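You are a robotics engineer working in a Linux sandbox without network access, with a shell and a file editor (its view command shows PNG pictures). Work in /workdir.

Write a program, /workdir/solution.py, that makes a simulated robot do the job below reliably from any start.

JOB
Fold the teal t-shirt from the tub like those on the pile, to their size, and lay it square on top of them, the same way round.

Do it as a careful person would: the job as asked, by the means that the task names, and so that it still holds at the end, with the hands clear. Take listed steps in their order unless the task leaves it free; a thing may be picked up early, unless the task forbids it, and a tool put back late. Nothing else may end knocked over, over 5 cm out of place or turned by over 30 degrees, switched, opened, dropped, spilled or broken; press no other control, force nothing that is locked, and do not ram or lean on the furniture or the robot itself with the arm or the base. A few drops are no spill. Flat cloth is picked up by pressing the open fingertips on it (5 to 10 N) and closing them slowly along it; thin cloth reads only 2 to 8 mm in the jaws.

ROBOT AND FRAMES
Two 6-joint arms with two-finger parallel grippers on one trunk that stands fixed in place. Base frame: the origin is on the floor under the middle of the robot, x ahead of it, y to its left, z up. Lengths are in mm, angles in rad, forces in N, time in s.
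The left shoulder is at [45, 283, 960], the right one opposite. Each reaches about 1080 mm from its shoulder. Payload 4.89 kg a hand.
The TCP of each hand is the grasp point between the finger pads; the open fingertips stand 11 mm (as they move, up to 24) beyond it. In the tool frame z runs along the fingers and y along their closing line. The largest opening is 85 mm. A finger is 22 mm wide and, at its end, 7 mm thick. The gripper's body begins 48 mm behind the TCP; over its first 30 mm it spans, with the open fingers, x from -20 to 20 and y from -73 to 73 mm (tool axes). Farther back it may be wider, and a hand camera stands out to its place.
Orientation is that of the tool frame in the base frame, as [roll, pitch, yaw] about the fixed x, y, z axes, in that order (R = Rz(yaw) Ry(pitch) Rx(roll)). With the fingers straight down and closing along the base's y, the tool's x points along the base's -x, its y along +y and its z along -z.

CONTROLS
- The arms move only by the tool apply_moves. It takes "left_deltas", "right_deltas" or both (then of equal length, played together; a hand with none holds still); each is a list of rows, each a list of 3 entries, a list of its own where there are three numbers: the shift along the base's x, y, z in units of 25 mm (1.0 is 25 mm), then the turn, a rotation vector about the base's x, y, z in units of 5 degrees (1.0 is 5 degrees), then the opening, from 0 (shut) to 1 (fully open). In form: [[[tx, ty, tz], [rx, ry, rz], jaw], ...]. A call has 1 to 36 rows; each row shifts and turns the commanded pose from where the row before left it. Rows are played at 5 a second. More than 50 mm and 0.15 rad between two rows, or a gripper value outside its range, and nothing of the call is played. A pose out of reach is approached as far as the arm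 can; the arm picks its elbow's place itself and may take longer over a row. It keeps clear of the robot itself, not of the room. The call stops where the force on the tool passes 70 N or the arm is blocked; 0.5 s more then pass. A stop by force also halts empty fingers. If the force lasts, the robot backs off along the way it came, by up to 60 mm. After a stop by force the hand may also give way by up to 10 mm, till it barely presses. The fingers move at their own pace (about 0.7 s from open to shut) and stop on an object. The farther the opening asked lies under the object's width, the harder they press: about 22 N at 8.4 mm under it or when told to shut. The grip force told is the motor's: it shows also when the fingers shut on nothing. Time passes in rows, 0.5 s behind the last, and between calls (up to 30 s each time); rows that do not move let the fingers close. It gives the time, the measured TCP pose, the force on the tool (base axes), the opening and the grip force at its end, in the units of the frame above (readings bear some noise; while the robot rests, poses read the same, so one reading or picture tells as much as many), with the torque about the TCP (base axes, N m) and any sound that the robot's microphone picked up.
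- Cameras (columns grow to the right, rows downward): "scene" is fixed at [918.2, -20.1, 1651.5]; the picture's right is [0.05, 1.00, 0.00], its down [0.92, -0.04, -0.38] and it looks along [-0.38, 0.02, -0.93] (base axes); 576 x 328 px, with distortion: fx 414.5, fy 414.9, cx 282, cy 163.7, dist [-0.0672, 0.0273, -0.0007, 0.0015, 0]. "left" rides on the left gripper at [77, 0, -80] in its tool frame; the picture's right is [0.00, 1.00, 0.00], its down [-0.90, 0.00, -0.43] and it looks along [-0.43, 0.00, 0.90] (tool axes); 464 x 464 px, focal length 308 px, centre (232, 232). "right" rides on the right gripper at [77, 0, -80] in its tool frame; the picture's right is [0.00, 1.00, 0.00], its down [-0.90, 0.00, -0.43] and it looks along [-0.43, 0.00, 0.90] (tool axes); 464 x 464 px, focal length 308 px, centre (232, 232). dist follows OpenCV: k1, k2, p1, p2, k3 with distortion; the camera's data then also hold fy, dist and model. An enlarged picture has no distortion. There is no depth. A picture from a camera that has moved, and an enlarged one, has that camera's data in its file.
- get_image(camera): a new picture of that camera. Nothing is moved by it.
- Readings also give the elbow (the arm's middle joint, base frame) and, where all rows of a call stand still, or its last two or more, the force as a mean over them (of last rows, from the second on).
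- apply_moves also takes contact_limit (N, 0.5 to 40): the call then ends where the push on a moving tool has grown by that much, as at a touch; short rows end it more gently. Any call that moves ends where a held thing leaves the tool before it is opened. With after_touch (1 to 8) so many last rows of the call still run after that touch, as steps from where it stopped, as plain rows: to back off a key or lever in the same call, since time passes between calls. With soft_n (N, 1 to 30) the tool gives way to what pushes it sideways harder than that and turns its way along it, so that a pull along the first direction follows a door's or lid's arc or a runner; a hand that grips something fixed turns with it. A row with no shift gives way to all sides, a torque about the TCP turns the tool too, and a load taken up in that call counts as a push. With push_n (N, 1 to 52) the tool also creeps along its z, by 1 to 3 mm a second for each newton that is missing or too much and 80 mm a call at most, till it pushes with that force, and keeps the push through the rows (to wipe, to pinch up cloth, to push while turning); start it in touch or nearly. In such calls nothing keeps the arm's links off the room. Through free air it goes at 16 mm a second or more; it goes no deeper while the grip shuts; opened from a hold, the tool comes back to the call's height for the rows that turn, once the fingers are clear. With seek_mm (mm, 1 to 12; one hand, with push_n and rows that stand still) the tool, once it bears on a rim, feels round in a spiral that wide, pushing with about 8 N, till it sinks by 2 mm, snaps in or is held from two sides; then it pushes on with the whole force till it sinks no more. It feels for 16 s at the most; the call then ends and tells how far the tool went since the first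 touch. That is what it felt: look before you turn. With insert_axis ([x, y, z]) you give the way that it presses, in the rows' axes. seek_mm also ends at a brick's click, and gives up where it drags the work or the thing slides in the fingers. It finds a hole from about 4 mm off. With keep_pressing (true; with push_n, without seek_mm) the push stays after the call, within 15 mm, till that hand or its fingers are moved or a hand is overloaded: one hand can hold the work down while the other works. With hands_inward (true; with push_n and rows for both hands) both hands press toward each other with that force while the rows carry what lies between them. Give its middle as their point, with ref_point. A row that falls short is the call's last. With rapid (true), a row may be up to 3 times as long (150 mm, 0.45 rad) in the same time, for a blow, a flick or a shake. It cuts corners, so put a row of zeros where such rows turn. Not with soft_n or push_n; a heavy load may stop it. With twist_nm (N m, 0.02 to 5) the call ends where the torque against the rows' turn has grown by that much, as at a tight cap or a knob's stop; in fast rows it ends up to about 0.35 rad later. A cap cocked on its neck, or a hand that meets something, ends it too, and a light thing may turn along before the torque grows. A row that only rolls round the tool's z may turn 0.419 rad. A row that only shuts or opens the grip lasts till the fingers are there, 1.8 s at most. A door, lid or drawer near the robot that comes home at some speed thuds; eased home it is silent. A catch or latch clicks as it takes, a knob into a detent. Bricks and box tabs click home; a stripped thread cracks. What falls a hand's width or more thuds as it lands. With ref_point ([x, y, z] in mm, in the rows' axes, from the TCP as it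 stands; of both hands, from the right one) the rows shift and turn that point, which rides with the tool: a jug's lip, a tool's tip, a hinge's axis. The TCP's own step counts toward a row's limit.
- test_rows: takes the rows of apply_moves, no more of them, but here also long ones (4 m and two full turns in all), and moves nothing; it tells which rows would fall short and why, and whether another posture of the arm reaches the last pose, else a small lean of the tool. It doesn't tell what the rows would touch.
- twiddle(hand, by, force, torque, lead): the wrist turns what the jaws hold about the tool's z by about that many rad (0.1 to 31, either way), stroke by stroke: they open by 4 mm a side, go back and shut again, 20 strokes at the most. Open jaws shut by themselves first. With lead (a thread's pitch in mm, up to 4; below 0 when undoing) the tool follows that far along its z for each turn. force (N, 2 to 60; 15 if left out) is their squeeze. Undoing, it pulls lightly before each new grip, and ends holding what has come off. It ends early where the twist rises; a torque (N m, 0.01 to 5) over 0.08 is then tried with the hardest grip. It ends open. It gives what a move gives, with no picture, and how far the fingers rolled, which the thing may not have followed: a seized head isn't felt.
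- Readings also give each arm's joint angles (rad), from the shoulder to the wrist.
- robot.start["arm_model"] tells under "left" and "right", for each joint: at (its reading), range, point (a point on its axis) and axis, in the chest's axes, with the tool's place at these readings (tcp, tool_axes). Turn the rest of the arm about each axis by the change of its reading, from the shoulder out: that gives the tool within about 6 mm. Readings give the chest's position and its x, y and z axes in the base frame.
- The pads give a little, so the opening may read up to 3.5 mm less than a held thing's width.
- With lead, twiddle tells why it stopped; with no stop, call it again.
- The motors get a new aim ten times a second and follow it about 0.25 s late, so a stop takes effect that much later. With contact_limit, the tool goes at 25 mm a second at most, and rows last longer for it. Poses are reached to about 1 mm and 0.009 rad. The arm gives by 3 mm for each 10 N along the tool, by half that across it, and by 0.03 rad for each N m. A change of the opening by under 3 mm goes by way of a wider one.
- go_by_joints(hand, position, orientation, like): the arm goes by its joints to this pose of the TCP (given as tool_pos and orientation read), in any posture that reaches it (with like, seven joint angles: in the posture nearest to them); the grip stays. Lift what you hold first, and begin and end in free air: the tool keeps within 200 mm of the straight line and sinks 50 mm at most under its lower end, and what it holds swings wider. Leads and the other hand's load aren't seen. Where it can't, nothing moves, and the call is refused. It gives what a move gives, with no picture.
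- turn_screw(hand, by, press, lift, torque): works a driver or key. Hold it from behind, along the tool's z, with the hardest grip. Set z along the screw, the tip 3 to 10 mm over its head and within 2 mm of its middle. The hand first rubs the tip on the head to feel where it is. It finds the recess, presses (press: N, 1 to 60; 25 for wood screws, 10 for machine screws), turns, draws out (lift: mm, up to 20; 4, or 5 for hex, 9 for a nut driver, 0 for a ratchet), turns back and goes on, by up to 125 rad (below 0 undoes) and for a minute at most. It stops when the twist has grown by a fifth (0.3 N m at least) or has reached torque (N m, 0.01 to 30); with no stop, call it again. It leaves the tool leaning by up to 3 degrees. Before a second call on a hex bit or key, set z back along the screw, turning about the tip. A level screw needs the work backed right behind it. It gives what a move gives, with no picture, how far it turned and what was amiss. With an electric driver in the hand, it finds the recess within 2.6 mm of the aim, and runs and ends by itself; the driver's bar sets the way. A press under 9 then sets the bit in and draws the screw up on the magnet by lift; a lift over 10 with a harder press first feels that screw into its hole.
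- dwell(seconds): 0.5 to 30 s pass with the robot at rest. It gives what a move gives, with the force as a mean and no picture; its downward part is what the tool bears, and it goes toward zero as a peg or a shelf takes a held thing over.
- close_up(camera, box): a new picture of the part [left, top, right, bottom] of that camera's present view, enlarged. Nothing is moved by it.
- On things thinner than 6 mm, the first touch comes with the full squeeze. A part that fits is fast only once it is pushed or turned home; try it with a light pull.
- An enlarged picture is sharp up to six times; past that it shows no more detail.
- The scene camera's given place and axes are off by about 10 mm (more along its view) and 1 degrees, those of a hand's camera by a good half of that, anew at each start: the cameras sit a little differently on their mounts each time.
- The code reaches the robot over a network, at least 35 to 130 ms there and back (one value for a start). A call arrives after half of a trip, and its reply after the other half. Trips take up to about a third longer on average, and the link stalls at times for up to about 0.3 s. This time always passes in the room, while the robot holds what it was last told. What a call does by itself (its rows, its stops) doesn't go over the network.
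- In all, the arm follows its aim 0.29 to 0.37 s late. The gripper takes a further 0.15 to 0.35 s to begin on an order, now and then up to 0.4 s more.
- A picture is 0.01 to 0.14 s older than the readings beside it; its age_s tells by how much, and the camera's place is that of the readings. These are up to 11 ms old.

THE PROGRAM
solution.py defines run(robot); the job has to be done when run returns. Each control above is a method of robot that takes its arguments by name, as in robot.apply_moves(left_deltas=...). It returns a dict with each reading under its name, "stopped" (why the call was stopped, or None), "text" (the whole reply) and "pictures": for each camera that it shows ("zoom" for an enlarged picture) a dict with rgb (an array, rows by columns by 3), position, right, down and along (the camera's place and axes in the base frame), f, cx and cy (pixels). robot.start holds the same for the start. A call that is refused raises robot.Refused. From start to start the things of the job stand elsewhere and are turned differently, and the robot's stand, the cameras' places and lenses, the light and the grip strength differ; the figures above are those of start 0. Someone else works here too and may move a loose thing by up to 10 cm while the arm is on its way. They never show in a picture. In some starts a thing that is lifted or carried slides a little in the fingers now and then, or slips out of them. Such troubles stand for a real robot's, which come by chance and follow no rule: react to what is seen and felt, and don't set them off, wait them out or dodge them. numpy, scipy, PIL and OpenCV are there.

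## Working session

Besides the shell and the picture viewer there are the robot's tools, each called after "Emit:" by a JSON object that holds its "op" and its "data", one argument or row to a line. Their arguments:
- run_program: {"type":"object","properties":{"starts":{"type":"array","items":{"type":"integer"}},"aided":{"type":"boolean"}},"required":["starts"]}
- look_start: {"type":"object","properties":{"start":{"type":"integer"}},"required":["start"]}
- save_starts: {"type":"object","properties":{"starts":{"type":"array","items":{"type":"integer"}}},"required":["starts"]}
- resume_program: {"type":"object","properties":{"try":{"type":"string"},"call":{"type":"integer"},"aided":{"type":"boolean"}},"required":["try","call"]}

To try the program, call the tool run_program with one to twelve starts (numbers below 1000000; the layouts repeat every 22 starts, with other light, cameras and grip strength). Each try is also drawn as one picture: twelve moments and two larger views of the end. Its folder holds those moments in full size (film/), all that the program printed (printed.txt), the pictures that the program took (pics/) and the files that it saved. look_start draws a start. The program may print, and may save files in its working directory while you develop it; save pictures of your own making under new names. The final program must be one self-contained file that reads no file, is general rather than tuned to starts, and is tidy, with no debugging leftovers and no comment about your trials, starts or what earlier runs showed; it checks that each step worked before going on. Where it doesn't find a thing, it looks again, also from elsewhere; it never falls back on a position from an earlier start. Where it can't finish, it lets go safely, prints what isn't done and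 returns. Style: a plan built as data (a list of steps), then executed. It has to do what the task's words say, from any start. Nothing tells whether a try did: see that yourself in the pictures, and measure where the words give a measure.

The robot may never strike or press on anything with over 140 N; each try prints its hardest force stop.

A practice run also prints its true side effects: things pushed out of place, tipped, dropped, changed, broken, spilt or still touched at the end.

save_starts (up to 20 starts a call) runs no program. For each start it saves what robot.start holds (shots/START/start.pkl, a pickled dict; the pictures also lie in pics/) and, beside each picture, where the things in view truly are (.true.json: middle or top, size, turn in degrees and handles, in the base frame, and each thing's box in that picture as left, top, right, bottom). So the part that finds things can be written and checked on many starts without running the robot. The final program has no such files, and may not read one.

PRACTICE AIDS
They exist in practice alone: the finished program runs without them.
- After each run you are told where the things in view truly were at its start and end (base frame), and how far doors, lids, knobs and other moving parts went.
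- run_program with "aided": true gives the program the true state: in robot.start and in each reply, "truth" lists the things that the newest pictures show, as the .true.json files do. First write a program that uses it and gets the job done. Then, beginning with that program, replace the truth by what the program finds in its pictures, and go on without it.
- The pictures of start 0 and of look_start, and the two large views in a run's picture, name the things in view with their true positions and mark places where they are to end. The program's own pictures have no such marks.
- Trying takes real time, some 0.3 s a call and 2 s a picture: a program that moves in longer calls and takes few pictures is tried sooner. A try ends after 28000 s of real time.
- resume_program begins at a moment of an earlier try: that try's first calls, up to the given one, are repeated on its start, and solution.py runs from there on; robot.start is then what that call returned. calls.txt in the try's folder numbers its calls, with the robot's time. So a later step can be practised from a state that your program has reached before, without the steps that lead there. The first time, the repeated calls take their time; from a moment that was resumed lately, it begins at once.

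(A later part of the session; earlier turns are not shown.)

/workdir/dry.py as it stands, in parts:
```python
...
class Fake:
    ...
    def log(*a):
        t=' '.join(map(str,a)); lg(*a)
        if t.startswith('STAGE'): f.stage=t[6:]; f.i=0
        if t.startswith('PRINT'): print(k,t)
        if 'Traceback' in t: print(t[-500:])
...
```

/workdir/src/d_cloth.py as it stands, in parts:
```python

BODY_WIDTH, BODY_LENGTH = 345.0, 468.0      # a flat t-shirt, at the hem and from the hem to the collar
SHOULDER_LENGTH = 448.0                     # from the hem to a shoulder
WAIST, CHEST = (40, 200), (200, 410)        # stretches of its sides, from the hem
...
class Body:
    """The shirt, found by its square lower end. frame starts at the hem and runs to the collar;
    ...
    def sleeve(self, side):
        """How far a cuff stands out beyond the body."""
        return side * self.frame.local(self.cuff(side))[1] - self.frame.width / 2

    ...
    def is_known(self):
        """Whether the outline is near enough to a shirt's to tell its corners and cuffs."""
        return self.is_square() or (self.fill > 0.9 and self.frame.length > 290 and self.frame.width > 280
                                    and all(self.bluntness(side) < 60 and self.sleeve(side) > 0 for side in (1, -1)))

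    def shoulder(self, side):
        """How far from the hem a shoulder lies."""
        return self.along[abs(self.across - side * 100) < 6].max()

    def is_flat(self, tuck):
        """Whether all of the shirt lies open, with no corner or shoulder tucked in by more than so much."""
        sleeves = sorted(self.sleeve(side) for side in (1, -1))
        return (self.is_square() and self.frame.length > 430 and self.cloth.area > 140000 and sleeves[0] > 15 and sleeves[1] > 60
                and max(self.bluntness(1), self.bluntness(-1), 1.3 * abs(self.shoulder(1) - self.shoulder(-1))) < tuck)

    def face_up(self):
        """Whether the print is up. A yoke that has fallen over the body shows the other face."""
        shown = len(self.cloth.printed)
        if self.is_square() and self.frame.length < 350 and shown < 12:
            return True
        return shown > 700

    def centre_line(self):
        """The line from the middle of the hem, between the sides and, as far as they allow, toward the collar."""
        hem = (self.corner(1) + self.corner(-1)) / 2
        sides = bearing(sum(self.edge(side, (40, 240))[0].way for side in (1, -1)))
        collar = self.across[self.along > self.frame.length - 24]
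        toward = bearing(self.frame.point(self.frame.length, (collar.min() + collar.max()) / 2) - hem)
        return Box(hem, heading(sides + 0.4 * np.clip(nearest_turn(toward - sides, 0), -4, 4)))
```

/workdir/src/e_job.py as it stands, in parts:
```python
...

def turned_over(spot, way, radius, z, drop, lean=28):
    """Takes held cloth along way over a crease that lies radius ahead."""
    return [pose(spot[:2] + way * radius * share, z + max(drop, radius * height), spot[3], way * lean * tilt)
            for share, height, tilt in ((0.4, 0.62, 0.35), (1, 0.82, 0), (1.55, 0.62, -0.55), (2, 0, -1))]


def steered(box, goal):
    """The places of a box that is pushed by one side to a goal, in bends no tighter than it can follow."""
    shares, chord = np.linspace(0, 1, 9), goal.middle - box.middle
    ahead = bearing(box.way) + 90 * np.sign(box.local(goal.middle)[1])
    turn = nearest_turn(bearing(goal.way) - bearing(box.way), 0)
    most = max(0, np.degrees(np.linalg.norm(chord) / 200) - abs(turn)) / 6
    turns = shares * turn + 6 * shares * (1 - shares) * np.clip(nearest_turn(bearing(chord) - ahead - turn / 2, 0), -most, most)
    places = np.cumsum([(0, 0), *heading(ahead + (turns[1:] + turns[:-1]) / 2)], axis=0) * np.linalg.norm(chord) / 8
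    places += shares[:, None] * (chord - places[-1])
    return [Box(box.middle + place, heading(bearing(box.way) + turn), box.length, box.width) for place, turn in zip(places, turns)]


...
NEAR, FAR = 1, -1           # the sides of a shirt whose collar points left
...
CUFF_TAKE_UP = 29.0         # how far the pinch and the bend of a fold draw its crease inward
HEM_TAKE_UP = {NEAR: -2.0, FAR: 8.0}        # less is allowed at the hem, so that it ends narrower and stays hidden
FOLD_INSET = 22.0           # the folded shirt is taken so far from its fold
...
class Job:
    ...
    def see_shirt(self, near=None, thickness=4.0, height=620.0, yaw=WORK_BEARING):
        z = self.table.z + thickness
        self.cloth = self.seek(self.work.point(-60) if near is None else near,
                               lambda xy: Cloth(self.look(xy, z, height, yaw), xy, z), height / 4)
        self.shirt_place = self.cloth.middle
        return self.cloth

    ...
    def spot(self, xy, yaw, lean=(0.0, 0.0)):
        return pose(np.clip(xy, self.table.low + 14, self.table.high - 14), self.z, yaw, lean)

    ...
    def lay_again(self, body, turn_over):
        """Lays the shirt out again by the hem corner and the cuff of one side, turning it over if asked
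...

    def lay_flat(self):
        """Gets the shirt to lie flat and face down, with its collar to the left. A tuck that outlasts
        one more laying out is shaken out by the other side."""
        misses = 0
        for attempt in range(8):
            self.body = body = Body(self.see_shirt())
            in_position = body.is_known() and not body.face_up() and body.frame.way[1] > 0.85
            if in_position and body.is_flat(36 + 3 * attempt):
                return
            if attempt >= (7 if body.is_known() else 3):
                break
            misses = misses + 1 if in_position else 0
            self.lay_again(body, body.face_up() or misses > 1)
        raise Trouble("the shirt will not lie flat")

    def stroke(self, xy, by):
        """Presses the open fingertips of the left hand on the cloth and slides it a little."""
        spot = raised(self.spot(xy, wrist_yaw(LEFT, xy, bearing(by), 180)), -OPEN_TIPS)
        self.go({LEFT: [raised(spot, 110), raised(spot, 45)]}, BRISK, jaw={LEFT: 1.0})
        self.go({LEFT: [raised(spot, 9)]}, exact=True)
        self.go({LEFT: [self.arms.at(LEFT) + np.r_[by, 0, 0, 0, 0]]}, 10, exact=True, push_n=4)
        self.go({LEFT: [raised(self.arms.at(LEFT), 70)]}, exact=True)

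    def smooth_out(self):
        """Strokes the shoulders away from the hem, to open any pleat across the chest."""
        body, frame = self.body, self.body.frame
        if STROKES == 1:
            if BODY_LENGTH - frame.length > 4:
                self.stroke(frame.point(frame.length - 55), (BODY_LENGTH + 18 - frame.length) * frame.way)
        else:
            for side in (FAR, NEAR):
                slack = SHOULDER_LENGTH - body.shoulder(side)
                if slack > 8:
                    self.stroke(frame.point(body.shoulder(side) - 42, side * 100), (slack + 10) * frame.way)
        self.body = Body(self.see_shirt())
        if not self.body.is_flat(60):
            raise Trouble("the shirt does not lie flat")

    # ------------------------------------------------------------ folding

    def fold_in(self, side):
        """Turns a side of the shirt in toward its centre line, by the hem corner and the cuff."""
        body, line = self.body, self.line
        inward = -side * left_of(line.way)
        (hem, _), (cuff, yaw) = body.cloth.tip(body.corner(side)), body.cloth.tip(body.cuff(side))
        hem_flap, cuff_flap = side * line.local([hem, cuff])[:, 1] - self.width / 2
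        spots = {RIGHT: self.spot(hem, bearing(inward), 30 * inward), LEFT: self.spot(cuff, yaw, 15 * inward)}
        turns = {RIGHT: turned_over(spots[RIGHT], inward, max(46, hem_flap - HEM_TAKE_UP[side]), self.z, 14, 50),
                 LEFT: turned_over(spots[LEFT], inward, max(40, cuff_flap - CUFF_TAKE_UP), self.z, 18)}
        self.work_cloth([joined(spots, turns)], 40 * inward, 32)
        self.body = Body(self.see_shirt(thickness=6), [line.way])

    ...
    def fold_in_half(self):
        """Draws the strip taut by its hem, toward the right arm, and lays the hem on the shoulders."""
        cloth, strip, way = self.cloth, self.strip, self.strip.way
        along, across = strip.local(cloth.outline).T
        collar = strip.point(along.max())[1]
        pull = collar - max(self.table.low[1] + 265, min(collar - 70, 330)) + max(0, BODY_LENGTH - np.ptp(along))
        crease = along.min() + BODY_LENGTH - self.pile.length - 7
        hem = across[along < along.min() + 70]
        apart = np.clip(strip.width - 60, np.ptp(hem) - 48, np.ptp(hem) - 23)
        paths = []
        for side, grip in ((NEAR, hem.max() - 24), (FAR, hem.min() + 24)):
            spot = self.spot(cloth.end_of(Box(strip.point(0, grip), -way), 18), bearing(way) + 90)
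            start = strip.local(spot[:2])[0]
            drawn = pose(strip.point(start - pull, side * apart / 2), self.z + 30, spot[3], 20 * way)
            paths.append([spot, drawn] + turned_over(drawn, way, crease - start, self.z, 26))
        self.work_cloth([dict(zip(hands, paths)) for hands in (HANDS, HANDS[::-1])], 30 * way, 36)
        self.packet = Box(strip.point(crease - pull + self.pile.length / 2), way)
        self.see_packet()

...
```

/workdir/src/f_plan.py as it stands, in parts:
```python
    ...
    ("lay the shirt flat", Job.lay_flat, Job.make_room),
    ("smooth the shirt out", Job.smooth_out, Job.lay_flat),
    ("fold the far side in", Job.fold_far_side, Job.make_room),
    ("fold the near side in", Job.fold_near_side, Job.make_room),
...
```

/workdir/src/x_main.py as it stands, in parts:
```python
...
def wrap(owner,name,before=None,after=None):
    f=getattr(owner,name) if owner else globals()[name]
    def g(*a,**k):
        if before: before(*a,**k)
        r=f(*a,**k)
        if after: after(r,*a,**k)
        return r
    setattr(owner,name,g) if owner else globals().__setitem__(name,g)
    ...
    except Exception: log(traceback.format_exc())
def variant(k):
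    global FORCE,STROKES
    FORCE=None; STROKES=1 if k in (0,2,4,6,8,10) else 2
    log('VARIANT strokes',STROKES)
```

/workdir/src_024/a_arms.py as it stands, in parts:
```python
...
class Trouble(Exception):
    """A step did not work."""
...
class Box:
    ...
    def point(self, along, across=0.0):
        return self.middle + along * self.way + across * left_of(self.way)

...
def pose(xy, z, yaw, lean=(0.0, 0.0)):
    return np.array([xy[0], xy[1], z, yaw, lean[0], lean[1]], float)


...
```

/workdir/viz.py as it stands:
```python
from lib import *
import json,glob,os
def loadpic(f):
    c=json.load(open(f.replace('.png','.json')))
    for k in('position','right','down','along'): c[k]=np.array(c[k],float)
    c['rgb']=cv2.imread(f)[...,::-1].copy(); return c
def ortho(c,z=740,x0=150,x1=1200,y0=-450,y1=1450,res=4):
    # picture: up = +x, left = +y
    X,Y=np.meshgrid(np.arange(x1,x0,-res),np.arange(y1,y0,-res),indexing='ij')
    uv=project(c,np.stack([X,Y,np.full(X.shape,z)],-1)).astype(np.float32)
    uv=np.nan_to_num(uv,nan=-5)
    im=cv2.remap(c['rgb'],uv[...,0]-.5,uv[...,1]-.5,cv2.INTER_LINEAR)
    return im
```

```bash
cd /workdir; cp -r src src_025; python3 - <<'E'
import re
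p='src/e_job.py'; s=open(p).read()
old=s[s.index("def turned_over("):s.index("def steered(")]
new='''# Stations of a turn: how far on and how high, as shares of the flap, and how much of the lean.
ROUND_ARC = ((0.4, 0.62, 0.35), (1, 0.82, 0), (1.55, 0.62, -0.55), (2, 0, -1))
HIGH_ARC = ((0.8, 1.05, 0.3), (2, 1.5, -0.2), (2.65, 0.97, -0.8), (2, 0, -1))      # flips a short, stiff flap


def turned_over(spot, way, radius, z, drop, lean=28, arc=ROUND_ARC):
    """Takes held cloth along way over a crease that lies radius ahead."""
    return [pose(spot[:2] + way * radius * share, z + max(drop, radius * height), spot[3], way * lean * tilt)
            for share, height, tilt in arc]


'''
s=s.replace(old,new)
s=s.replace("HEM_TAKE_UP = {NEAR: -2.0, FAR: 8.0}        # less is allowed at the hem, so that it ends narrower and stays hidden","HEM_TAPER = 8.0             # the hem is folded deeper than the chest, so that it stays hidden")
s=s.replace("max(46, hem_flap - HEM_TAKE_UP[side]), self.z, 14, 50),","max(50, hem_flap + HEM_TAPER), self.z, 14, 50, HIGH_ARC),")
old=s[s.index("    def lay_flat(self):"):s.index("    def stroke(self")]
new='''    def lay_flat(self):
        """Gets the shirt to lie flat, smooth and face down, with its collar to the left. A tuck that
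        outlasts one more laying out is shaken out by the other side."""
        misses = guesses = 0
        for attempt in range(9):
            body = Body(self.see_shirt())
            in_position = body.is_known() and not body.face_up() and body.frame.way[1] > 0.85
            if in_position and body.is_flat(36 + 3 * attempt):
                self.body = body = self.smoothed(body)
                if body.is_flat(48 + 3 * attempt) and body.pleat() < 22 + 3 * attempt:
                    return
            misses, guesses = (misses + 1) * in_position, (guesses + 1) * (not body.is_known())
            if guesses > 3 or attempt == 8:
                break
            self.lay_again(body, body.face_up() or misses > 1)
        raise Trouble("the shirt will not lie flat")

'''
s=s.replace(old,new)
old=s[s.index("    def smooth_out(self):"):s.index("    # ------------------------------------------------------------ folding")]
new='''    def smoothed(self, body):
        """Strokes the shoulders away from the hem, to open any pleat across the chest."""
        frame = body.frame
        for side in (FAR, NEAR):
            slack = SHOULDER_LENGTH - body.shoulder(side)
            if slack > 10:
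                self.stroke(frame.point(body.shoulder(side) - 42, side * 100), (slack + 5) * frame.way)
        return Body(self.see_shirt()) if body.pleat() > 10 else body

'''
s=s.replace(old,new)
s=s.replace("apart = np.clip(strip.width - 60, np.ptp(hem) - 48, np.ptp(hem) - 23)","apart = np.clip(strip.width - 60, np.ptp(hem) - 48, np.ptp(hem) - 48 + STRETCH)")
open(p,'w').write(s)
p='src/d_cloth.py'; s=open(p).read()
s=s.replace("BODY_WIDTH, BODY_LENGTH = 345.0, 468.0 ","BODY_WIDTH, BODY_LENGTH = 345.0, 474.0 ").replace("SHOULDER_LENGTH = 448.0","SHOULDER_LENGTH = 454.0")
s=s.replace("self.sleeve(side) > 0 for side","self.sleeve(side) > -15 for side")
s=s.replace('''    def is_flat(self, tuck):''','''    def pleat(self):
        """How much of the shirt's length is gathered up."""
        return SHOULDER_LENGTH - min(self.shoulder(side) for side in (1, -1))

    def is_flat(self, tuck):''')
s=s.replace("sides + 0.4 * np.clip","sides + 0.7 * np.clip")
open(p,'w').write(s)
p='src/f_plan.py'; s=open(p).read()
s=s.replace('''    ("smooth the shirt out", Job.smooth_out, Job.lay_flat),\n''','')
open(p,'w').write(s)
p='src/x_main.py'; s=open(p).read()
s=s[:s.index("def variant(k):")]+'''wrap(Job,'smoothed',before=lambda j,b:log('STAGE smooth'))
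def variant(k):
    global FORCE,STRETCH,HIGH_ARC
    FORCE=None; STRETCH=25 if k in (5,9,11,13,15,17) else 0
    if k in (7,9,11,12,14,15): HIGH_ARC=((0.7, 1.05, 0.3), (1.6, 1.45, -0.2), (2.1, 0.9, -0.8), (2.1, 0, -1))
    log('VARIANT stretch',STRETCH,'arc',HIGH_ARC[2][0])
'''
open(p,'w').write(s)
E
./mk.sh a_arms.py b_sight.py c_table.py d_cloth.py e_job.py f_plan.py dev.py x_main.py; cat dry.py | head -70; timeout 500 python3 dry.py 0 7 9 19 | tail -40
```

```text
"""kinematic stand-in with drawn pictures, to catch slips of the pen and reach problems before a real try"""
import sys,os,importlib.util,numpy as np,pickle,json,glob,cv2,inspect
from scipy.spatial.transform import Rotation as Rot
import lib; from viz import loadpic
sp=importlib.util.spec_from_file_location('s','solution.py'); S=importlib.util.module_from_spec(sp); sp.loader.exec_module(S)
import t_opt
S.SHOULDER_LENGTH=470; S.BODY_LENGTH=480
TB=pickle.load(open('tb.pkl','rb'))
H=[(0,172),(270,160),(262,192),(340,245),(425,135),(467,55),(452,0)]
TEE=np.array(H+[(a,-b) for a,b in H[::-1]],float)-(233,0)
def rect(l,w): return np.array([(-l,-w),(l,-w),(l,w),(-l,w)])/2
class Fake:
    class Refused(Exception): pass
    def __init__(s,k,script):
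        s.k=k; s.script=script
        s.start=pickle.load(open(f'shots/{k}/start.pkl','rb')); s.st=dict(s.start); s.st['text']='t'; s.n=0; s.calls=0
        s.P=[loadpic(f) for f in sorted(glob.glob(f'keep/020_start{k}/pics/*.png')) if '000_' not in f][:9]
        s.tub=S.Box(*TB[k]['tub'],240,190); s.shape=None; s.minsep=1e9
    def apply_moves(s,**kw):
        s.calls+=1; bad=set(); tr={}; LK={}; clr=99; wall=99
        for h in('left','right'):
            rows=kw.get(h+'_deltas')
            p=np.array(s.st[h+'_tool_pos'],float);R=Rot.from_euler('xyz',s.st[h+'_orientation']);m=3 if kw.get('rapid') else 1
            tr[h]=[p-R.apply([0,0,240])]
            LK[h]=[t_opt.links2(h,p,R.as_matrix())]
            if rows is None: continue
            assert 1<=len(rows)<=36; json.dumps(rows)
            if kw.get('contact_limit',9)<=3 and len(kw)>2: rows=rows[:len(rows)//3]
            q0=lib.ik(h,p,R.as_matrix()); tr[h]=[]; LK[h]=[]
            for d,w,j in rows:
                assert np.linalg.norm(d)*25<=50*m and np.radians(np.linalg.norm(w)*5)<=.15*m and 0<=j<=1,(d,w,j)
                p+=np.array(d)*25;R=Rot.from_rotvec(np.array(w)*5,degrees=True)*R; tr[h].append(p-R.apply([0,0,240]))
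                r=lib.ik(h,p,R.as_matrix())
                LK[h].append(t_opt.links2(h,p,R.as_matrix())); wall=min(wall,TB[s.k]['high'][0]-(LK[h][-1][0][:,0]+LK[h][-1][1]).max())
                clr=min(clr,(p+R.apply([77,0,-85]))[2]-28-740,(p+R.apply([[a,b,-48] for a in(-20,20) for b in(-73,73)]))[:,2].min()-740)
                if r is None: bad.add((h,'none')); continue
                q,st=r
                for nm,c in dict(stretch=st>.99,q4=q[3]>2.8,q5=not -1.1<q[4]<4.7,q6=not .3<q[5]<2.84,q7=abs(q[6])>3.0 or (q0 and abs(q[6]-q0[0][6])>2),q2=not -1.6<q[1]<1.9,low=p[2]<750,near=p[0]<230).items():
                    if c: bad.add((h,nm))
                q0=r
            if kw.get('push_n'): p[2]-=6
            s.st['stopped']=None
            if s.stage.startswith('feel') and 'contact_limit' in kw: p[2]=751; s.st['stopped']='touch'
            s.st[h+'_tool_pos']=p.tolist();s.st[h+'_orientation']=R.as_euler('xyz').tolist();s.st[h+'_width']=max(4,j*85);n=len(rows)
        sep=np.linalg.norm(np.array(tr['left'])-np.array(tr['right']),axis=1).min()
        g=min(t_opt.gap2(LK['left'][min(i,len(LK['left'])-1)],LK['right'][min(i,len(LK['right'])-1)]) for i in range(n))
        if g<35: bad.add(('gap',round(g)))
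        if clr<15: bad.add(('table',round(clr)))
        if wall<50: bad.add(('wall',round(wall)))
        if bad: print(s.k,'call',s.calls,s.stage[:14],[f.function for f in inspect.stack()[1:8] if f.function not in('play','move','go','g','experiment','apply_moves','run','<module>')],bad,np.round(s.st['left_tool_pos']),np.round(s.st['right_tool_pos']))
        s.st['t']=round(s.st['t']+n*.2+.7+(1.8 if kw.get('push_n') else 0),1); return dict(s.st)
    def dwell(s,seconds): s.st['stopped']=None; return dict(s.st)
    def get_image(s,camera):
        s.n+=1
        if s.n<=len(s.P): return {'pictures':{camera:s.P[s.n-1]}}
        p=np.array(s.st[camera+'_tool_pos']);R=Rot.from_euler('xyz',s.st[camera+'_orientation'])
        c=dict(position=p+R.apply([77,0,-80]),right=R.apply([0,1,0]),down=R.apply([-.903,0,-.429]),along=R.apply([-.429,0,.903]),f=308.2,cx=232.,cy=232.)
        im=np.zeros((464,464,3),np.uint8); im[:]=(160,128,88)
        for xy,z,col in s.script(s,[f for f in inspect.stack()[1:24]]):
            cv2.fillPoly(im,[(np.nan_to_num(lib.project(c,np.c_[xy,np.full(len(xy),z)]))*8).astype(np.int32)],col,cv2.LINE_AA,3)
        c['rgb']=im; return {'pictures':{camera:c}}
TEAL=(60,140,135)
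def put(B,xy): return np.array([B.point(*q) for q in xy])
def script(s,stack):
    j=[f.frame.f_locals['self'] for f in stack if isinstance(f.frame.f_locals.get('self'),S.Job)][0]; W=j.work; T=j.table
    names=[f.function for f in stack]
    if 'see_tub' in names:
        if j.tub_home is not None: s.tub=j.tub
        return [(put(s.tub,rect(240,190)),810,(230,230,230))]
    st=s.stage; WH=(230,230,220); c=s.col; RED=(200,60,50)
0 call 12 feel the table ['feel_table', 'carry_out'] {('left', 'low')} [535. 380. 751.] [ 430. -355. 1103.]
0 PRINT The shirt lies folded on the pile.
0 t 359.4 pics 32 cpu 4
7 call 12 feel the table ['feel_table', 'carry_out'] {('left', 'low')} [625. 630. 751.] [ 430. -105. 1102.]
7 PRINT The shirt lies folded on the pile.
7 t 272.7 pics 28 cpu 4
9 call 12 feel the table ['feel_table', 'carry_out'] {('left', 'low')} [625. 545. 751.] [ 430. -205. 1107.]
9 PRINT The shirt lies folded on the pile.
9 t 309.2 pics 30 cpu 4
19 call 12 feel the table ['feel_table', 'carry_out'] {('left', 'low')} [535. 180. 751.] [ 430. -555. 1113.]
19 call 63 fold the far s ['work_cloth', 'fold_in'] {('table', 12)} [533. 109. 779.] [ 547. -217.  771.]
19 call 64 fold the far s ['let_go', 'work_cloth', 'fold_in'] {('table', 12)} [493. 106. 895.] [ 507. -221.  887.]
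19 PRINT The shirt lies folded on the pile.
19 t 272.2 pics 28 cpu 5
```

Emit:
{"op": "run_program", "data": {
  "starts": [3,5,7,9,11,12,13,14,15,16,17,18],
  "aided": true
}}

```text
start 3: the program ran to its end; ended at 337 s after 147 calls; force stops 0; side effects: none; picture: runs/026_start3/film.png
truly, at the start (base frame, mm): teal t-shirt middle [660.0, -15.0, 777.0], its own corners (two of the hem, then the upper outer ends) [[635.0, -94.0, 741.0], [635.0, -6.0, 741.0], [763.0, -12.0, 741.0], [575.0, -56.0, 742.0]], the middle of its top edge [741.0, 54.0, 742.0], 16% lying open; washing tub middle [415.0, 16.0, 775.0], turned 7.0 degrees
truly, at the end (base frame, mm): teal t-shirt middle [453.0, 764.0, 798.0], its own corners (two of the hem, then the upper outer ends) [[514.0, 837.0, 783.0], [550.0, 754.0, 786.0], [512.0, 782.0, 798.0], [467.0, 798.0, 802.0]], the middle of its top edge [575.0, 808.0, 781.0], 27% lying open

start 5: the program ran to its end; ended at 238 s after 101 calls; force stops 1, the hardest at 83 N; side effects: ts tub was pushed out of place; picture: runs/026_start5/film.png
truly, at the start (base frame, mm): teal t-shirt middle [775.0, 190.0, 777.0], its own corners (two of the hem, then the upper outer ends) [[735.0, 118.0, 742.0], [753.0, 204.0, 741.0], [877.0, 173.0, 741.0], [684.0, 167.0, 742.0]], the middle of its top edge [869.0, 242.0, 742.0], 16% lying open; washing tub middle [487.0, 320.0, 775.0], turned 17.0 degrees
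truly, at the end (base frame, mm): teal t-shirt middle [595.0, 375.0, 743.0], its own corners (two of the hem, then the upper outer ends) [[765.0, 138.0, 742.0], [442.0, 109.0, 746.0], [323.0, 466.0, 742.0], [847.0, 504.0, 756.0]], the middle of its top edge [574.0, 588.0, 742.0], 96% lying open; washing tub middle [928.0, 650.0, 775.0], turned 85.0 degrees

start 7: the program ran to its end; ended at 317 s after 136 calls; force stops 0; side effects: none; picture: runs/026_start7/film.png
truly, at the start (base frame, mm): teal t-shirt middle [866.0, 281.0, 777.0], its own corners (two of the hem, then the upper outer ends) [[836.0, 204.0, 742.0], [842.0, 291.0, 741.0], [969.0, 276.0, 741.0], [779.0, 246.0, 742.0]], the middle of its top edge [952.0, 344.0, 742.0], 16% lying open; washing tub middle [527.0, 326.0, 775.0], turned -27.0 degrees
truly, at the end (base frame, mm): teal t-shirt middle [514.0, 1128.0, 799.0], its own corners (two of the hem, then the upper outer ends) [[585.0, 1155.0, 812.0], [609.0, 1100.0, 805.0], [523.0, 1137.0, 799.0], [569.0, 1139.0, 803.0]], the middle of its top edge [621.0, 1140.0, 784.0], 25% lying open

start 9: the program ran to its end; ended at 311 s after 137 calls; force stops 1, the hardest at 70 N; side effects: none; picture: runs/026_start9/film.png
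truly, at the start (base frame, mm): teal t-shirt middle [869.0, 190.0, 777.0], its own corners (two of the hem, then the upper outer ends) [[890.0, 110.0, 741.0], [843.0, 184.0, 741.0], [954.0, 248.0, 741.0], [819.0, 110.0, 742.0]], the middle of its top edge [901.0, 292.0, 742.0], 16% lying open; washing tub middle [590.0, 314.0, 775.0], turned 17.0 degrees
truly, at the end (base frame, mm): teal t-shirt middle [544.0, 1030.0, 797.0], its own corners (two of the hem, then the upper outer ends) [[618.0, 1156.0, 774.0], [648.0, 1002.0, 800.0], [606.0, 1006.0, 797.0], [563.0, 1026.0, 797.0]], the middle of its top edge [656.0, 1054.0, 783.0], 27% lying open

start 11: the program ran to its end; ended at 354 s after 145 calls; force stops 0; side effects: none; picture: runs/026_start11/film.png
truly, at the start (base frame, mm): teal t-shirt middle [757.0, 133.0, 777.0], its own corners (two of the hem, then the upper outer ends) [[727.0, 55.0, 742.0], [733.0, 143.0, 741.0], [860.0, 128.0, 741.0], [670.0, 97.0, 742.0]], the middle of its top edge [843.0, 196.0, 743.0], 16% lying open; washing tub middle [479.0, 198.0, 775.0], turned 17.0 degrees
truly, at the end (base frame, mm): teal t-shirt middle [431.0, 864.0, 797.0], its own corners (two of the hem, then the upper outer ends) [[530.0, 937.0, 792.0], [524.0, 830.0, 793.0], [399.0, 906.0, 799.0], [497.0, 846.0, 813.0]], the middle of its top edge [542.0, 929.0, 790.0], 26% lying open

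start 12: the program ran to its end; ended at 331 s after 136 calls; force stops 0; side effects: none; picture: runs/026_start12/film.png
truly, at the start (base frame, mm): teal t-shirt middle [703.0, 311.0, 777.0], its own corners (two of the hem, then the upper outer ends) [[693.0, 228.0, 741.0], [677.0, 314.0, 741.0], [803.0, 333.0, 741.0], [628.0, 254.0, 742.0]], the middle of its top edge [770.0, 394.0, 742.0], 16% lying open; washing tub middle [486.0, 401.0, 775.0], turned 0.0 degrees
truly, at the end (base frame, mm): teal t-shirt middle [488.0, 1130.0, 797.0], its own corners (two of the hem, then the upper outer ends) [[595.0, 1143.0, 785.0], [566.0, 1057.0, 804.0], [505.0, 1142.0, 798.0], [536.0, 1067.0, 812.0]], the middle of its top edge [605.0, 1091.0, 783.0], 26% lying open

start 13: the program ran to its end; ended at 344 s after 143 calls; force stops 0; side effects: none; picture: runs/026_start13/film.png
truly, at the start (base frame, mm): teal t-shirt middle [796.0, 66.0, 777.0], its own corners (two of the hem, then the upper outer ends) [[783.0, -16.0, 741.0], [770.0, 71.0, 741.0], [897.0, 84.0, 741.0], [719.0, 13.0, 742.0]], the middle of its top edge [866.0, 146.0, 742.0], 16% lying open; washing tub middle [574.0, 138.0, 775.0], turned 30.0 degrees
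truly, at the end (base frame, mm): teal t-shirt middle [572.0, 838.0, 800.0], its own corners (two of the hem, then the upper outer ends) [[686.0, 917.0, 788.0], [671.0, 805.0, 804.0], [602.0, 867.0, 805.0], [614.0, 883.0, 809.0]], the middle of its top edge [676.0, 859.0, 783.0], 24% lying open

start 14: the program ran to its end; ended at 317 s after 136 calls; force stops 0; side effects: none; picture: runs/026_start14/film.png
truly, at the start (base frame, mm): teal t-shirt middle [787.0, 100.0, 777.0], its own corners (two of the hem, then the upper outer ends) [[796.0, 17.0, 742.0], [761.0, 98.0, 741.0], [880.0, 144.0, 741.0], [726.0, 28.0, 742.0]], the middle of its top edge [834.0, 196.0, 742.0], 16% lying open; washing tub middle [420.0, 151.0, 775.0], turned 11.0 degrees
truly, at the end (base frame, mm): teal t-shirt middle [489.0, 848.0, 797.0], its own corners (two of the hem, then the upper outer ends) [[571.0, 913.0, 787.0], [595.0, 817.0, 784.0], [521.0, 845.0, 797.0], [553.0, 810.0, 812.0]], the middle of its top edge [600.0, 911.0, 780.0], 27% lying open

start 15: the program ran to its end; ended at 293 s after 126 calls; force stops 0; side effects: none; picture: runs/026_start15/film.png
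truly, at the start (base frame, mm): teal t-shirt middle [783.0, 72.0, 777.0], its own corners (two of the hem, then the upper outer ends) [[775.0, -11.0, 741.0], [757.0, 75.0, 741.0], [883.0, 96.0, 741.0], [709.0, 13.0, 742.0]], the middle of its top edge [848.0, 156.0, 743.0], 16% lying open; washing tub middle [408.0, 139.0, 775.0], turned 2.0 degrees
truly, at the end (base frame, mm): teal t-shirt middle [452.0, 830.0, 797.0], its own corners (two of the hem, then the upper outer ends) [[539.0, 872.0, 785.0], [542.0, 805.0, 794.0], [485.0, 778.0, 806.0], [518.0, 810.0, 804.0]], the middle of its top edge [580.0, 829.0, 778.0], 26% lying open

start 16: the program ran to its end; ended at 272 s after 111 calls; force stops 0; side effects: ts tub was pushed out of place; picture: runs/026_start16/film.png
truly, at the start (base frame, mm): teal t-shirt middle [818.0, 123.0, 777.0], its own corners (two of the hem, then the upper outer ends) [[798.0, 42.0, 741.0], [793.0, 130.0, 741.0], [921.0, 131.0, 741.0], [736.0, 77.0, 742.0]], the middle of its top edge [896.0, 196.0, 743.0], 16% lying open; washing tub middle [520.0, 146.0, 775.0], turned 17.0 degrees
truly, at the end (base frame, mm): teal t-shirt middle [623.0, 221.0, 757.0], its own corners (two of the hem, then the upper outer ends) [[667.0, 339.0, 760.0], [555.0, 298.0, 748.0], [623.0, 239.0, 760.0], [594.0, 260.0, 745.0]], the middle of its top edge [628.0, 315.0, 741.0], 23% lying open

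start 17: the program ran to its end; ended at 305 s after 136 calls; force stops 0; side effects: none; picture: runs/026_start17/film.png
truly, at the start (base frame, mm): teal t-shirt middle [744.0, 40.0, 777.0], its own corners (two of the hem, then the upper outer ends) [[719.0, -39.0, 742.0], [719.0, 49.0, 741.0], [847.0, 43.0, 741.0], [659.0, -1.0, 742.0]], the middle of its top edge [825.0, 109.0, 742.0], 16% lying open; washing tub middle [464.0, 128.0, 775.0], turned 15.0 degrees
truly, at the end (base frame, mm): teal t-shirt middle [431.0, 810.0, 797.0], its own corners (two of the hem, then the upper outer ends) [[552.0, 853.0, 781.0], [508.0, 738.0, 783.0], [455.0, 767.0, 790.0], [513.0, 798.0, 796.0]], the middle of its top edge [541.0, 766.0, 778.0], 27% lying open

start 18: the program ran to its end; ended at 362 s after 141 calls; force stops 0; side effects: none; picture: runs/026_start18/film.png
truly, at the start (base frame, mm): teal t-shirt middle [778.0, 31.0, 777.0], its own corners (two of the hem, then the upper outer ends) [[783.0, -52.0, 741.0], [752.0, 30.0, 741.0], [873.0, 70.0, 741.0], [714.0, -37.0, 742.0]], the middle of its top edge [830.0, 124.0, 742.0], 16% lying open; washing tub middle [427.0, 89.0, 775.0], turned 19.0 degrees
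truly, at the end (base frame, mm): teal t-shirt middle [490.0, 835.0, 798.0], its own corners (two of the hem, then the upper outer ends) [[537.0, 912.0, 785.0], [584.0, 825.0, 784.0], [537.0, 842.0, 799.0], [570.0, 856.0, 801.0]], the middle of its top edge [609.0, 875.0, 779.0], 26% lying open
```

```bash
cd /workdir; python3 summ.py 026 3 5 7 9 11 12 13 14 15 16 17 18 | cut -c1-190; python3 t_half.py 026
```

```text
== 3 stretch 0 arc 2.65
   fill 0.86 [537,-45] way 36.0 392x339 A 76 blunt [4, 39] stray [152, 22] slv [55, -136] print 53 sh [315, 145]
   fill 1.00 [589,-105] way 93.0 438x340 A 152 blunt [9, 8] stray [4, 2] slv [90, 53] print 1405 sh [423, 403]
   fill 1.00 [596,-179] way 96.0 463x319 A 162 blunt [17, 10] stray [1, 1] slv [109, 101] print 0 sh [441, 437]
   fill 1.00 [596,-179] way 96.0 467x320 A 164 blunt [17, 12] stray [1, 1] slv [105, 100] print 0 sh [444, 440]
   PROFILE 1 15:-96/65 60:-89/76 120:-93/83 180:-99/87 240:-100/86 300:-101/85 360:-102/83 410:-100/83
   PACKET [576,100] way 93.8 225x187 out 10 extent [238. 194.] -100:-95/96 -70:-95/98 -35:-93/95 0:-94/93 35:-94/93 70:-91/90 100:-88/84
   TOP [433,391] way -16.8 239x194 out 6 extent [245. 203.] local [ 0. -1.] print 1591 [-36.  -1.]  true off -8,-7 turn -1.8
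   TOP [458,769] way 21.2 241x196 out 5 extent [248. 203.] local [0. 0.] print 1563 [-34.  -3.]  true off -8,-5 turn -2.8
   PRINT The shirt lies folded on the pile. x 1
== 5 stretch 25 arc 2.65
   fill 0.86 [583,514] way -51.0 396x350 A 77 blunt [11, 9] stray [18, 160] slv [-196, 23] print 189 sh [135, 323]
   fill 0.99 [656,584] way -108.0 375x327 A 123 blunt [20, 4] stray [1, 4] slv [75, 89] print 1403 sh [343, 364]
   fill 1.00 [385,355] way 3.0 368x341 A 130 blunt [7, 7] stray [1, 1] slv [94, 87] print 1 sh [360, 349]
   fill 1.01 [615,129] way 96.0 468x342 A 168 blunt [4, 14] stray [1, 2] slv [88, 95] print 0 sh [439, 443]
   fill 1.01 [615,128] way 96.0 476x342 A 174 blunt [4, 15] stray [1, 2] slv [88, 105] print 0 sh [449, 458]
   PRINT Could not fold the far side in: stopped in row 3 (left hand): the force on the tool passed its limit at 83 N (the readings are from after the st x 1
== 7 stretch 0 arc 2.1
   fill 1.00 [448,447] way 0.0 368x348 A 130 blunt [9, 4] stray [1, 2] slv [98, 94] print 13 sh [356, 340]
   fill 1.01 [670,237] way 90.0 456x340 A 161 blunt [9, 17] stray [1, 1] slv [98, 60] print 0 sh [428, 430]
   fill 1.01 [670,237] way 90.0 460x340 A 163 blunt [9, 17] stray [1, 1] slv [96, 66] print 0 sh [434, 440]
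   PROFILE 1 15:-91/59 60:-94/70 120:-96/84 180:-97/91 240:-99/94 300:-98/96 360:-103/99 410:-111/95
   PACKET [679,305] way 85.2 224x198 out 21 extent [249. 209.] -100:-101/90 -70:-95/95 -35:-99/100 0:-101/103 35:-104/101 70:-105/98 100:-76/83
   TOP [489,533] way -15.6 222x199 out 11 extent [240. 215.] local [ 0. -0.] print 1443 [-39.   9.]  true off -2,-3 turn -0.6
   TOP [517,1132] way 10.1 222x201 out 11 extent [238. 216.] local [2. 2.] print 1507 [-36.  13.]  true off -2,1 turn -1.9
   PRINT The shirt lies folded on the pile. x 1
== 9 stretch 25 arc 2.1
   fill 1.00 [526,361] way -6.0 305x346 A 111 blunt [7, 7] stray [1, 1] slv [102, 74] print 463 sh [303, 301]
   fill 0.98 [682,141] way 93.0 451x329 A 152 blunt [16, 23] stray [1, 1] slv [98, 60] print 0 sh [426, 422]
   fill 1.00 [684,145] way 93.0 480x333 A 168 blunt [17, 7] stray [1, 1] slv [103, 80] print 0 sh [460, 450]
   PROFILE 1 15:-62/60 60:-64/80 120:-78/89 180:-80/93 240:-86/94 300:-93/94 360:-99/92 410:-102/99
   PACKET [664,224] way 91.0 224x196 out 14 extent [236. 212.] -100:-97/89 -70:-95/91 -35:-98/96 0:-99/99 35:-99/105 70:-98/112 100:-74/64
   TOP [480,461] way -10.2 225x210 out 17 extent [244. 231.] local [-3. -0.] print 1555 [-41.  15.]  true off -8,2 turn 4.8
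   TOP [543,1032] way 14.9 229x211 out 21 extent [243. 234.] local [0. 9.] print 1585 [-39.  15.]  true off -6,8 turn 3.9
   PRINT The shirt lies folded on the pile. x 1
== 11 stretch 25 arc 2.1
   fill 0.80 [498,67] way 66.0 508x379 A 122 blunt [21, 14] stray [61, 4] slv [0, -147] print 1304 sh [401, 275]
   fill 1.00 [361,291] way -9.0 368x350 A 134 blunt [7, 7] stray [1, 2] slv [105, 87] print 10 sh [352, 360]
   fill 1.01 [592,10] way 93.0 461x338 A 163 blunt [8, 13] stray [2, 2] slv [104, 83] print 14 sh [431, 430]
   fill 1.00 [593,10] way 93.0 465x338 A 164 blunt [8, 17] stray [2, 2] slv [104, 82] print 11 sh [434, 434]
   PROFILE 1 15:-82/79 60:-84/90 120:-94/95 180:-99/98 240:-100/94 300:-99/81 360:-97/88 410:-110/85
   PACKET [584,222] way 88.7 226x192 out 8 extent [237. 203.] -100:-99/99 -70:-100/100 -35:-95/99 0:-96/97 35:-96/94 70:-99/93 100:-74/88
   TOP [435,490] way -8.4 241x196 out 8 extent [255. 207.] local [0. 3.] print 1425 [-38.   8.]  true off -10,3 turn 4.6
   TOP [435,869] way 30.9 242x198 out 7 extent [256. 208.] local [1. 4.] print 1329 [-36.   7.]  true off -8,6 turn 4.9
   PRINT The shirt lies folded on the pile. x 1
== 12 stretch 0 arc 2.1
   fill 1.00 [380,459] way -3.0 367x349 A 134 blunt [7, 6] stray [1, 2] slv [102, 91] print 3 sh [358, 352]
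   fill 1.00 [625,217] way 93.0 450x349 A 160 blunt [7, 15] stray [1, 2] slv [88, 62] print 0 sh [422, 429]
   fill 1.01 [623,218] way 93.0 477x347 A 171 blunt [8, 6] stray [1, 3] slv [83, 91] print 0 sh [448, 450]
   PROFILE 1 15:-82/75 60:-80/80 120:-92/85 180:-95/90 240:-98/92 300:-102/93 360:-111/94 410:-120/91
   PACKET [609,299] way 91.3 226x199 out 7 extent [234. 209.] -100:-103/90 -70:-101/95 -35:-98/98 0:-99/101 35:-100/105 70:-102/106 100:-87/75
   TOP [432,551] way -17.7 230x203 out 13 extent [249. 220.] local [0. 0.] print 1374 [-39.  11.]  true off -5,-5 turn -2.7
   TOP [494,1133] way -12.3 233x207 out 14 extent [250. 224.] local [-0.  0.] print 1373 [-38.  13.]  true off -6,-3 turn -3.3
   PRINT The shirt lies folded on the pile. x 1
== 13 stretch 25 arc 2.65
   fill 0.87 [632,52] way 36.0 387x341 A 77 blunt [8, 29] stray [63, 19] slv [62, -132] print 104 sh [311, 143]
   fill 1.00 [672,12] way 93.0 403x339 A 140 blunt [6, 12] stray [3, 1] slv [73, 54] print 1421 sh [394, 374]
   fill 1.01 [682,-66] way 90.0 456x324 A 157 blunt [0, 7] stray [2, 4] slv [124, 40] print 24 sh [444, 424]
   fill 1.00 [694,-65] way 93.0 472x338 A 164 blunt [7, 3] stray [0, 1] slv [111, 40] print 25 sh [459, 443]
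   PROFILE 1 15:-75/46 60:-76/64 120:-80/86 180:-87/92 240:-93/96 300:-99/98 360:-107/100 410:-115/90
   PACKET [681,209] way 90.7 226x199 out 19 extent [247. 213.] -100:-91/99 -70:-96/100 -35:-100/102 0:-105/99 35:-109/99 70:-93/93 100:-72/70
   TOP [471,405] way -26.0 215x199 out 20 extent [238. 211.] local [-4. -3.] print 1572 [-51.   2.]  true off -12,-6 turn -3.0
   TOP [574,837] way 17.1 218x199 out 21 extent [241. 211.] local [-4. -0.] print 1566 [-50.   2.]  true off -12,-3 turn -2.9
   PRINT The shirt lies folded on the pile. x 1
== 14 stretch 0 arc 2.1
   fill 1.01 [358,278] way -6.0 363x349 A 136 blunt [10, 5] stray [1, 2] slv [103, 91] print 0 sh [359, 361]
   fill 0.99 [611,26] way 99.0 436x346 A 158 blunt [12, 35] stray [3, 3] slv [88, 91] print 1 sh [410, 419]
   fill 1.00 [609,26] way 99.0 472x340 A 169 blunt [13, 20] stray [3, 1] slv [84, 103] print 0 sh [444, 447]
   PROFILE 1 15:-89/54 60:-96/82 120:-98/94 180:-98/97 240:-95/97 300:-96/95 360:-98/94 410:-99/93
   PACKET [573,217] way 96.2 225x190 out 9 extent [236. 199.] -100:-98/100 -70:-97/99 -35:-95/97 0:-94/95 35:-96/93 70:-96/94 100:-93/87
   TOP [435,487] way -17.1 240x203 out 9 extent [252. 213.] local [0. 0.] print 1572 [-39.  18.]  true off -7,-4 turn 1.9
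   TOP [492,853] way 22.6 241x203 out 9 extent [254. 212.] local [0. 0.] print 1456 [-36.  16.]  true off -6,1 turn 1.6
   PRINT The shirt lies folded on the pile. x 1
== 15 stretch 25 arc 2.1
   fill 1.00 [348,235] way -6.0 369x349 A 139 blunt [12, 5] stray [1, 2] slv [99, 96] print 0 sh [365, 367]
   fill 1.00 [578,-46] way 90.0 472x336 A 172 blunt [19, 12] stray [1, 2] slv [102, 92] print 0 sh [452, 448]
   PROFILE 1 15:-94/64 60:-93/70 120:-98/70 180:-105/69 240:-108/68 300:-113/61 360:-122/54 410:-143/59
   PACKET [577,218] way 89.1 224x190 out 23 extent [238. 215.] -100:-93/92 -70:-94/92 -35:-94/95 0:-97/95 35:-97/106 70:-96/116 100:-94/94
   TOP [439,484] way -16.3 238x196 out 12 extent [251. 217.] local [-0. -1.] print 1372 [-37.   1.]  true off -7,-5 turn -2.3
   TOP [457,835] way 1.0 239x195 out 13 extent [252. 217.] local [-0.  2.] print 1324 [-35.   3.]  true off -5,-3 turn -2.0
   PRINT The shirt lies folded on the pile. x 1
== 16 stretch 0 arc 2.65
   fill 0.99 [399,270] way -3.0 364x345 A 131 blunt [12, 21] stray [2, 2] slv [98, 104] print 0 sh [356, 350]
   fill 0.99 [659,31] way 99.0 458x342 A 160 blunt [5, 44] stray [1, 2] slv [81, 70] print 0 sh [428, 428]
   fill 0.98 [638,7] way 93.0 449x328 A 156 blunt [34, 11] stray [1, 2] slv [111, 78] print 3 sh [426, 424]
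   fill 0.98 [638,8] way 93.0 456x324 A 159 blunt [34, 9] stray [1, 2] slv [111, 82] print 8 sh [435, 432]
   PROFILE 1 15:-67/43 60:-70/49 120:-79/75 180:-86/86 240:-90/89 300:-95/93 360:-103/98 410:-75/73
   PACKET [627,222] way 89.8 206x188 out 24 extent [232. 202.] -100:-86/86 -70:-86/90 -35:-92/94 0:-96/96 35:-102/98 70:-104/98 100:-60/62
   GATE the folded shirt has not the pile' [ 0.84  0.56  0.1  -0.03  1.01] REFUSE
   PRINT Could not fold the shirt in half: the folded shirt has not the pile's size and shape x 1
== 17 stretch 25 arc 2.65
   fill 1.01 [342,165] way -3.0 372x351 A 140 blunt [6, 5] stray [1, 1] slv [103, 96] print 0 sh [366, 363]
   fill 1.00 [604,-75] way 96.0 453x348 A 163 blunt [6, 19] stray [1, 3] slv [92, 69] print 0 sh [426, 433]
   fill 1.00 [603,-74] way 96.0 457x348 A 163 blunt [6, 19] stray [1, 2] slv [91, 69] print 0 sh [430, 434]
   PROFILE 1 15:-60/50 60:-64/69 120:-78/85 180:-87/88 240:-98/85 300:-108/81 360:-123/74 410:-133/66
   PACKET [579,205] way 83.2 223x190 out 14 extent [240. 199.] -100:-97/89 -70:-94/92 -35:-93/96 0:-96/97 35:-99/98 70:-101/96 100:-78/79
   TOP [444,462] way -8.3 232x205 out 13 extent [249. 219.] local [0. 0.] print 1489 [-36.   3.]  true off 6,-2 turn -3.3
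   TOP [428,810] way -11.9 233x206 out 12 extent [250. 218.] local [-0.  0.] print 1368 [-33.   4.]  true off 8,1 turn -3.9
   PRINT The shirt lies folded on the pile. x 1
== 18 stretch 0 arc 2.65
   fill 0.93 [497,49] way 27.0 381x348 A 85 blunt [14, 56] stray [1, 41] slv [79, -70] print 195 sh [302, 195]
   fill 1.00 [585,-7] way 93.0 448x332 A 157 blunt [5, 13] stray [4, 1] slv [87, 108] print 1284 sh [426, 427]
   fill 0.99 [603,-54] way 96.0 470x328 A 162 blunt [16, 35] stray [1, 2] slv [98, 66] print 0 sh [446, 436]
   fill 0.99 [605,-54] way 96.0 474x329 A 164 blunt [15, 35] stray [1, 2] slv [99, 67] print 0 sh [448, 446]
   PROFILE 1 15:-75/77 60:-83/78 120:-89/81 180:-91/82 240:-95/80 300:-94/79 360:-103/78 410:-109/76
   PACKET [586,224] way 92.8 223x181 out 8 extent [229. 191.] -100:-88/92 -70:-89/91 -35:-87/91 0:-93/91 35:-97/92 70:-98/88 100:-80/85
   TOP [436,506] way -23.0 236x198 out 10 extent [251. 212.] local [-3.  6.] print 1480 [-35.  -2.]  true off -2,5 turn 6.0
   TOP [490,841] way 27.8 239x199 out 11 extent [256. 212.] local [-0.  8.] print 1440 [-36.  -5.]  true off -1,7 turn 4.8
   PRINT The shirt lies folded on the pile. x 1
026_start11  way  91.6 strip  -6:160  +0:186  +1:194  -3:180  -1:188 neck +14 | drawn 129 neck  -4 hem [-27  39] pk  -7:200 -18:192 turn -2.9 | top 207. hem [-11  78] neck +1
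026_start12  way  91.8 strip  -6:154  -1:170  +0:188  +1:192  -2:206 neck  -2 | drawn 263 neck  +9 hem [ 3 18] pk  +1:194  +5:208 turn -0.5 | top 220. hem [-35  56] neck +15
026_start13  way  90.7 strip -29:118  -6:162  +0:186  +1:198  -2:206 neck +18 | drawn  77 neck  -6 hem [-35  49] pk -10:192 -11:170 turn +0.0 | top 211. hem [-44  57] neck +7
026_start14  way  97.1 strip -21:119  -6:190  -1:193  -0:190  +0:192 neck -12 | drawn 145 neck -20 hem [-10  22] pk  -2:198  -6:190 turn -0.9 | top 213. hem [-26  72] neck -13
026_start15  way  85.2 strip -18:155  -6:167  +0:175  +1:173  -1:185 neck  -6 | drawn  79 neck +22 hem [-4 23] pk  +5:183 +28:213 turn +3.9 | top 217. hem [-35  32] neck +7
026_start17  way  85.5 strip -33: 94 -10:156  -0:181  +2:187  +0:193 neck +18 | drawn  59 neck +10 hem [-51  40] pk  +2:187  -4:197 turn -2.3 | top 219. hem [-68  55] neck +20
026_start18  way  92.2 strip  -2:150  -3:168  -0:174  +3:172  -1:182 neck +27 | drawn  59 neck +24 hem [-5 21] pk  +1:182  -3:182 turn +0.6 | top 212. hem [-40  59] neck +26
026_start3   way  96.1 strip -15:155  +0:173  +0:187  -0:186  +0:185 neck +10 | drawn  54 neck  -3 hem [ 4 40] pk  -1:193  -8:181 turn -2.3 | top 203. hem [-44  46] neck +5
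026_start7   way  89.5 strip -15:142  -6:174  -1:190  +1:196  -1:206 neck +13 | drawn 277 neck  -5 hem [-1 24] pk  -9:188 -20:202 turn -4.3 | top 215. hem [-13  48] neck +9
026_start9   way  91.6 strip -23:118  -6:164  +1:174  +1:186  +2:196 neck  -6 | drawn 267 neck  -6 hem [-71  11] pk  +2:186  +9:206 turn -0.6 | top 231. hem [-102   53] neck +4
```

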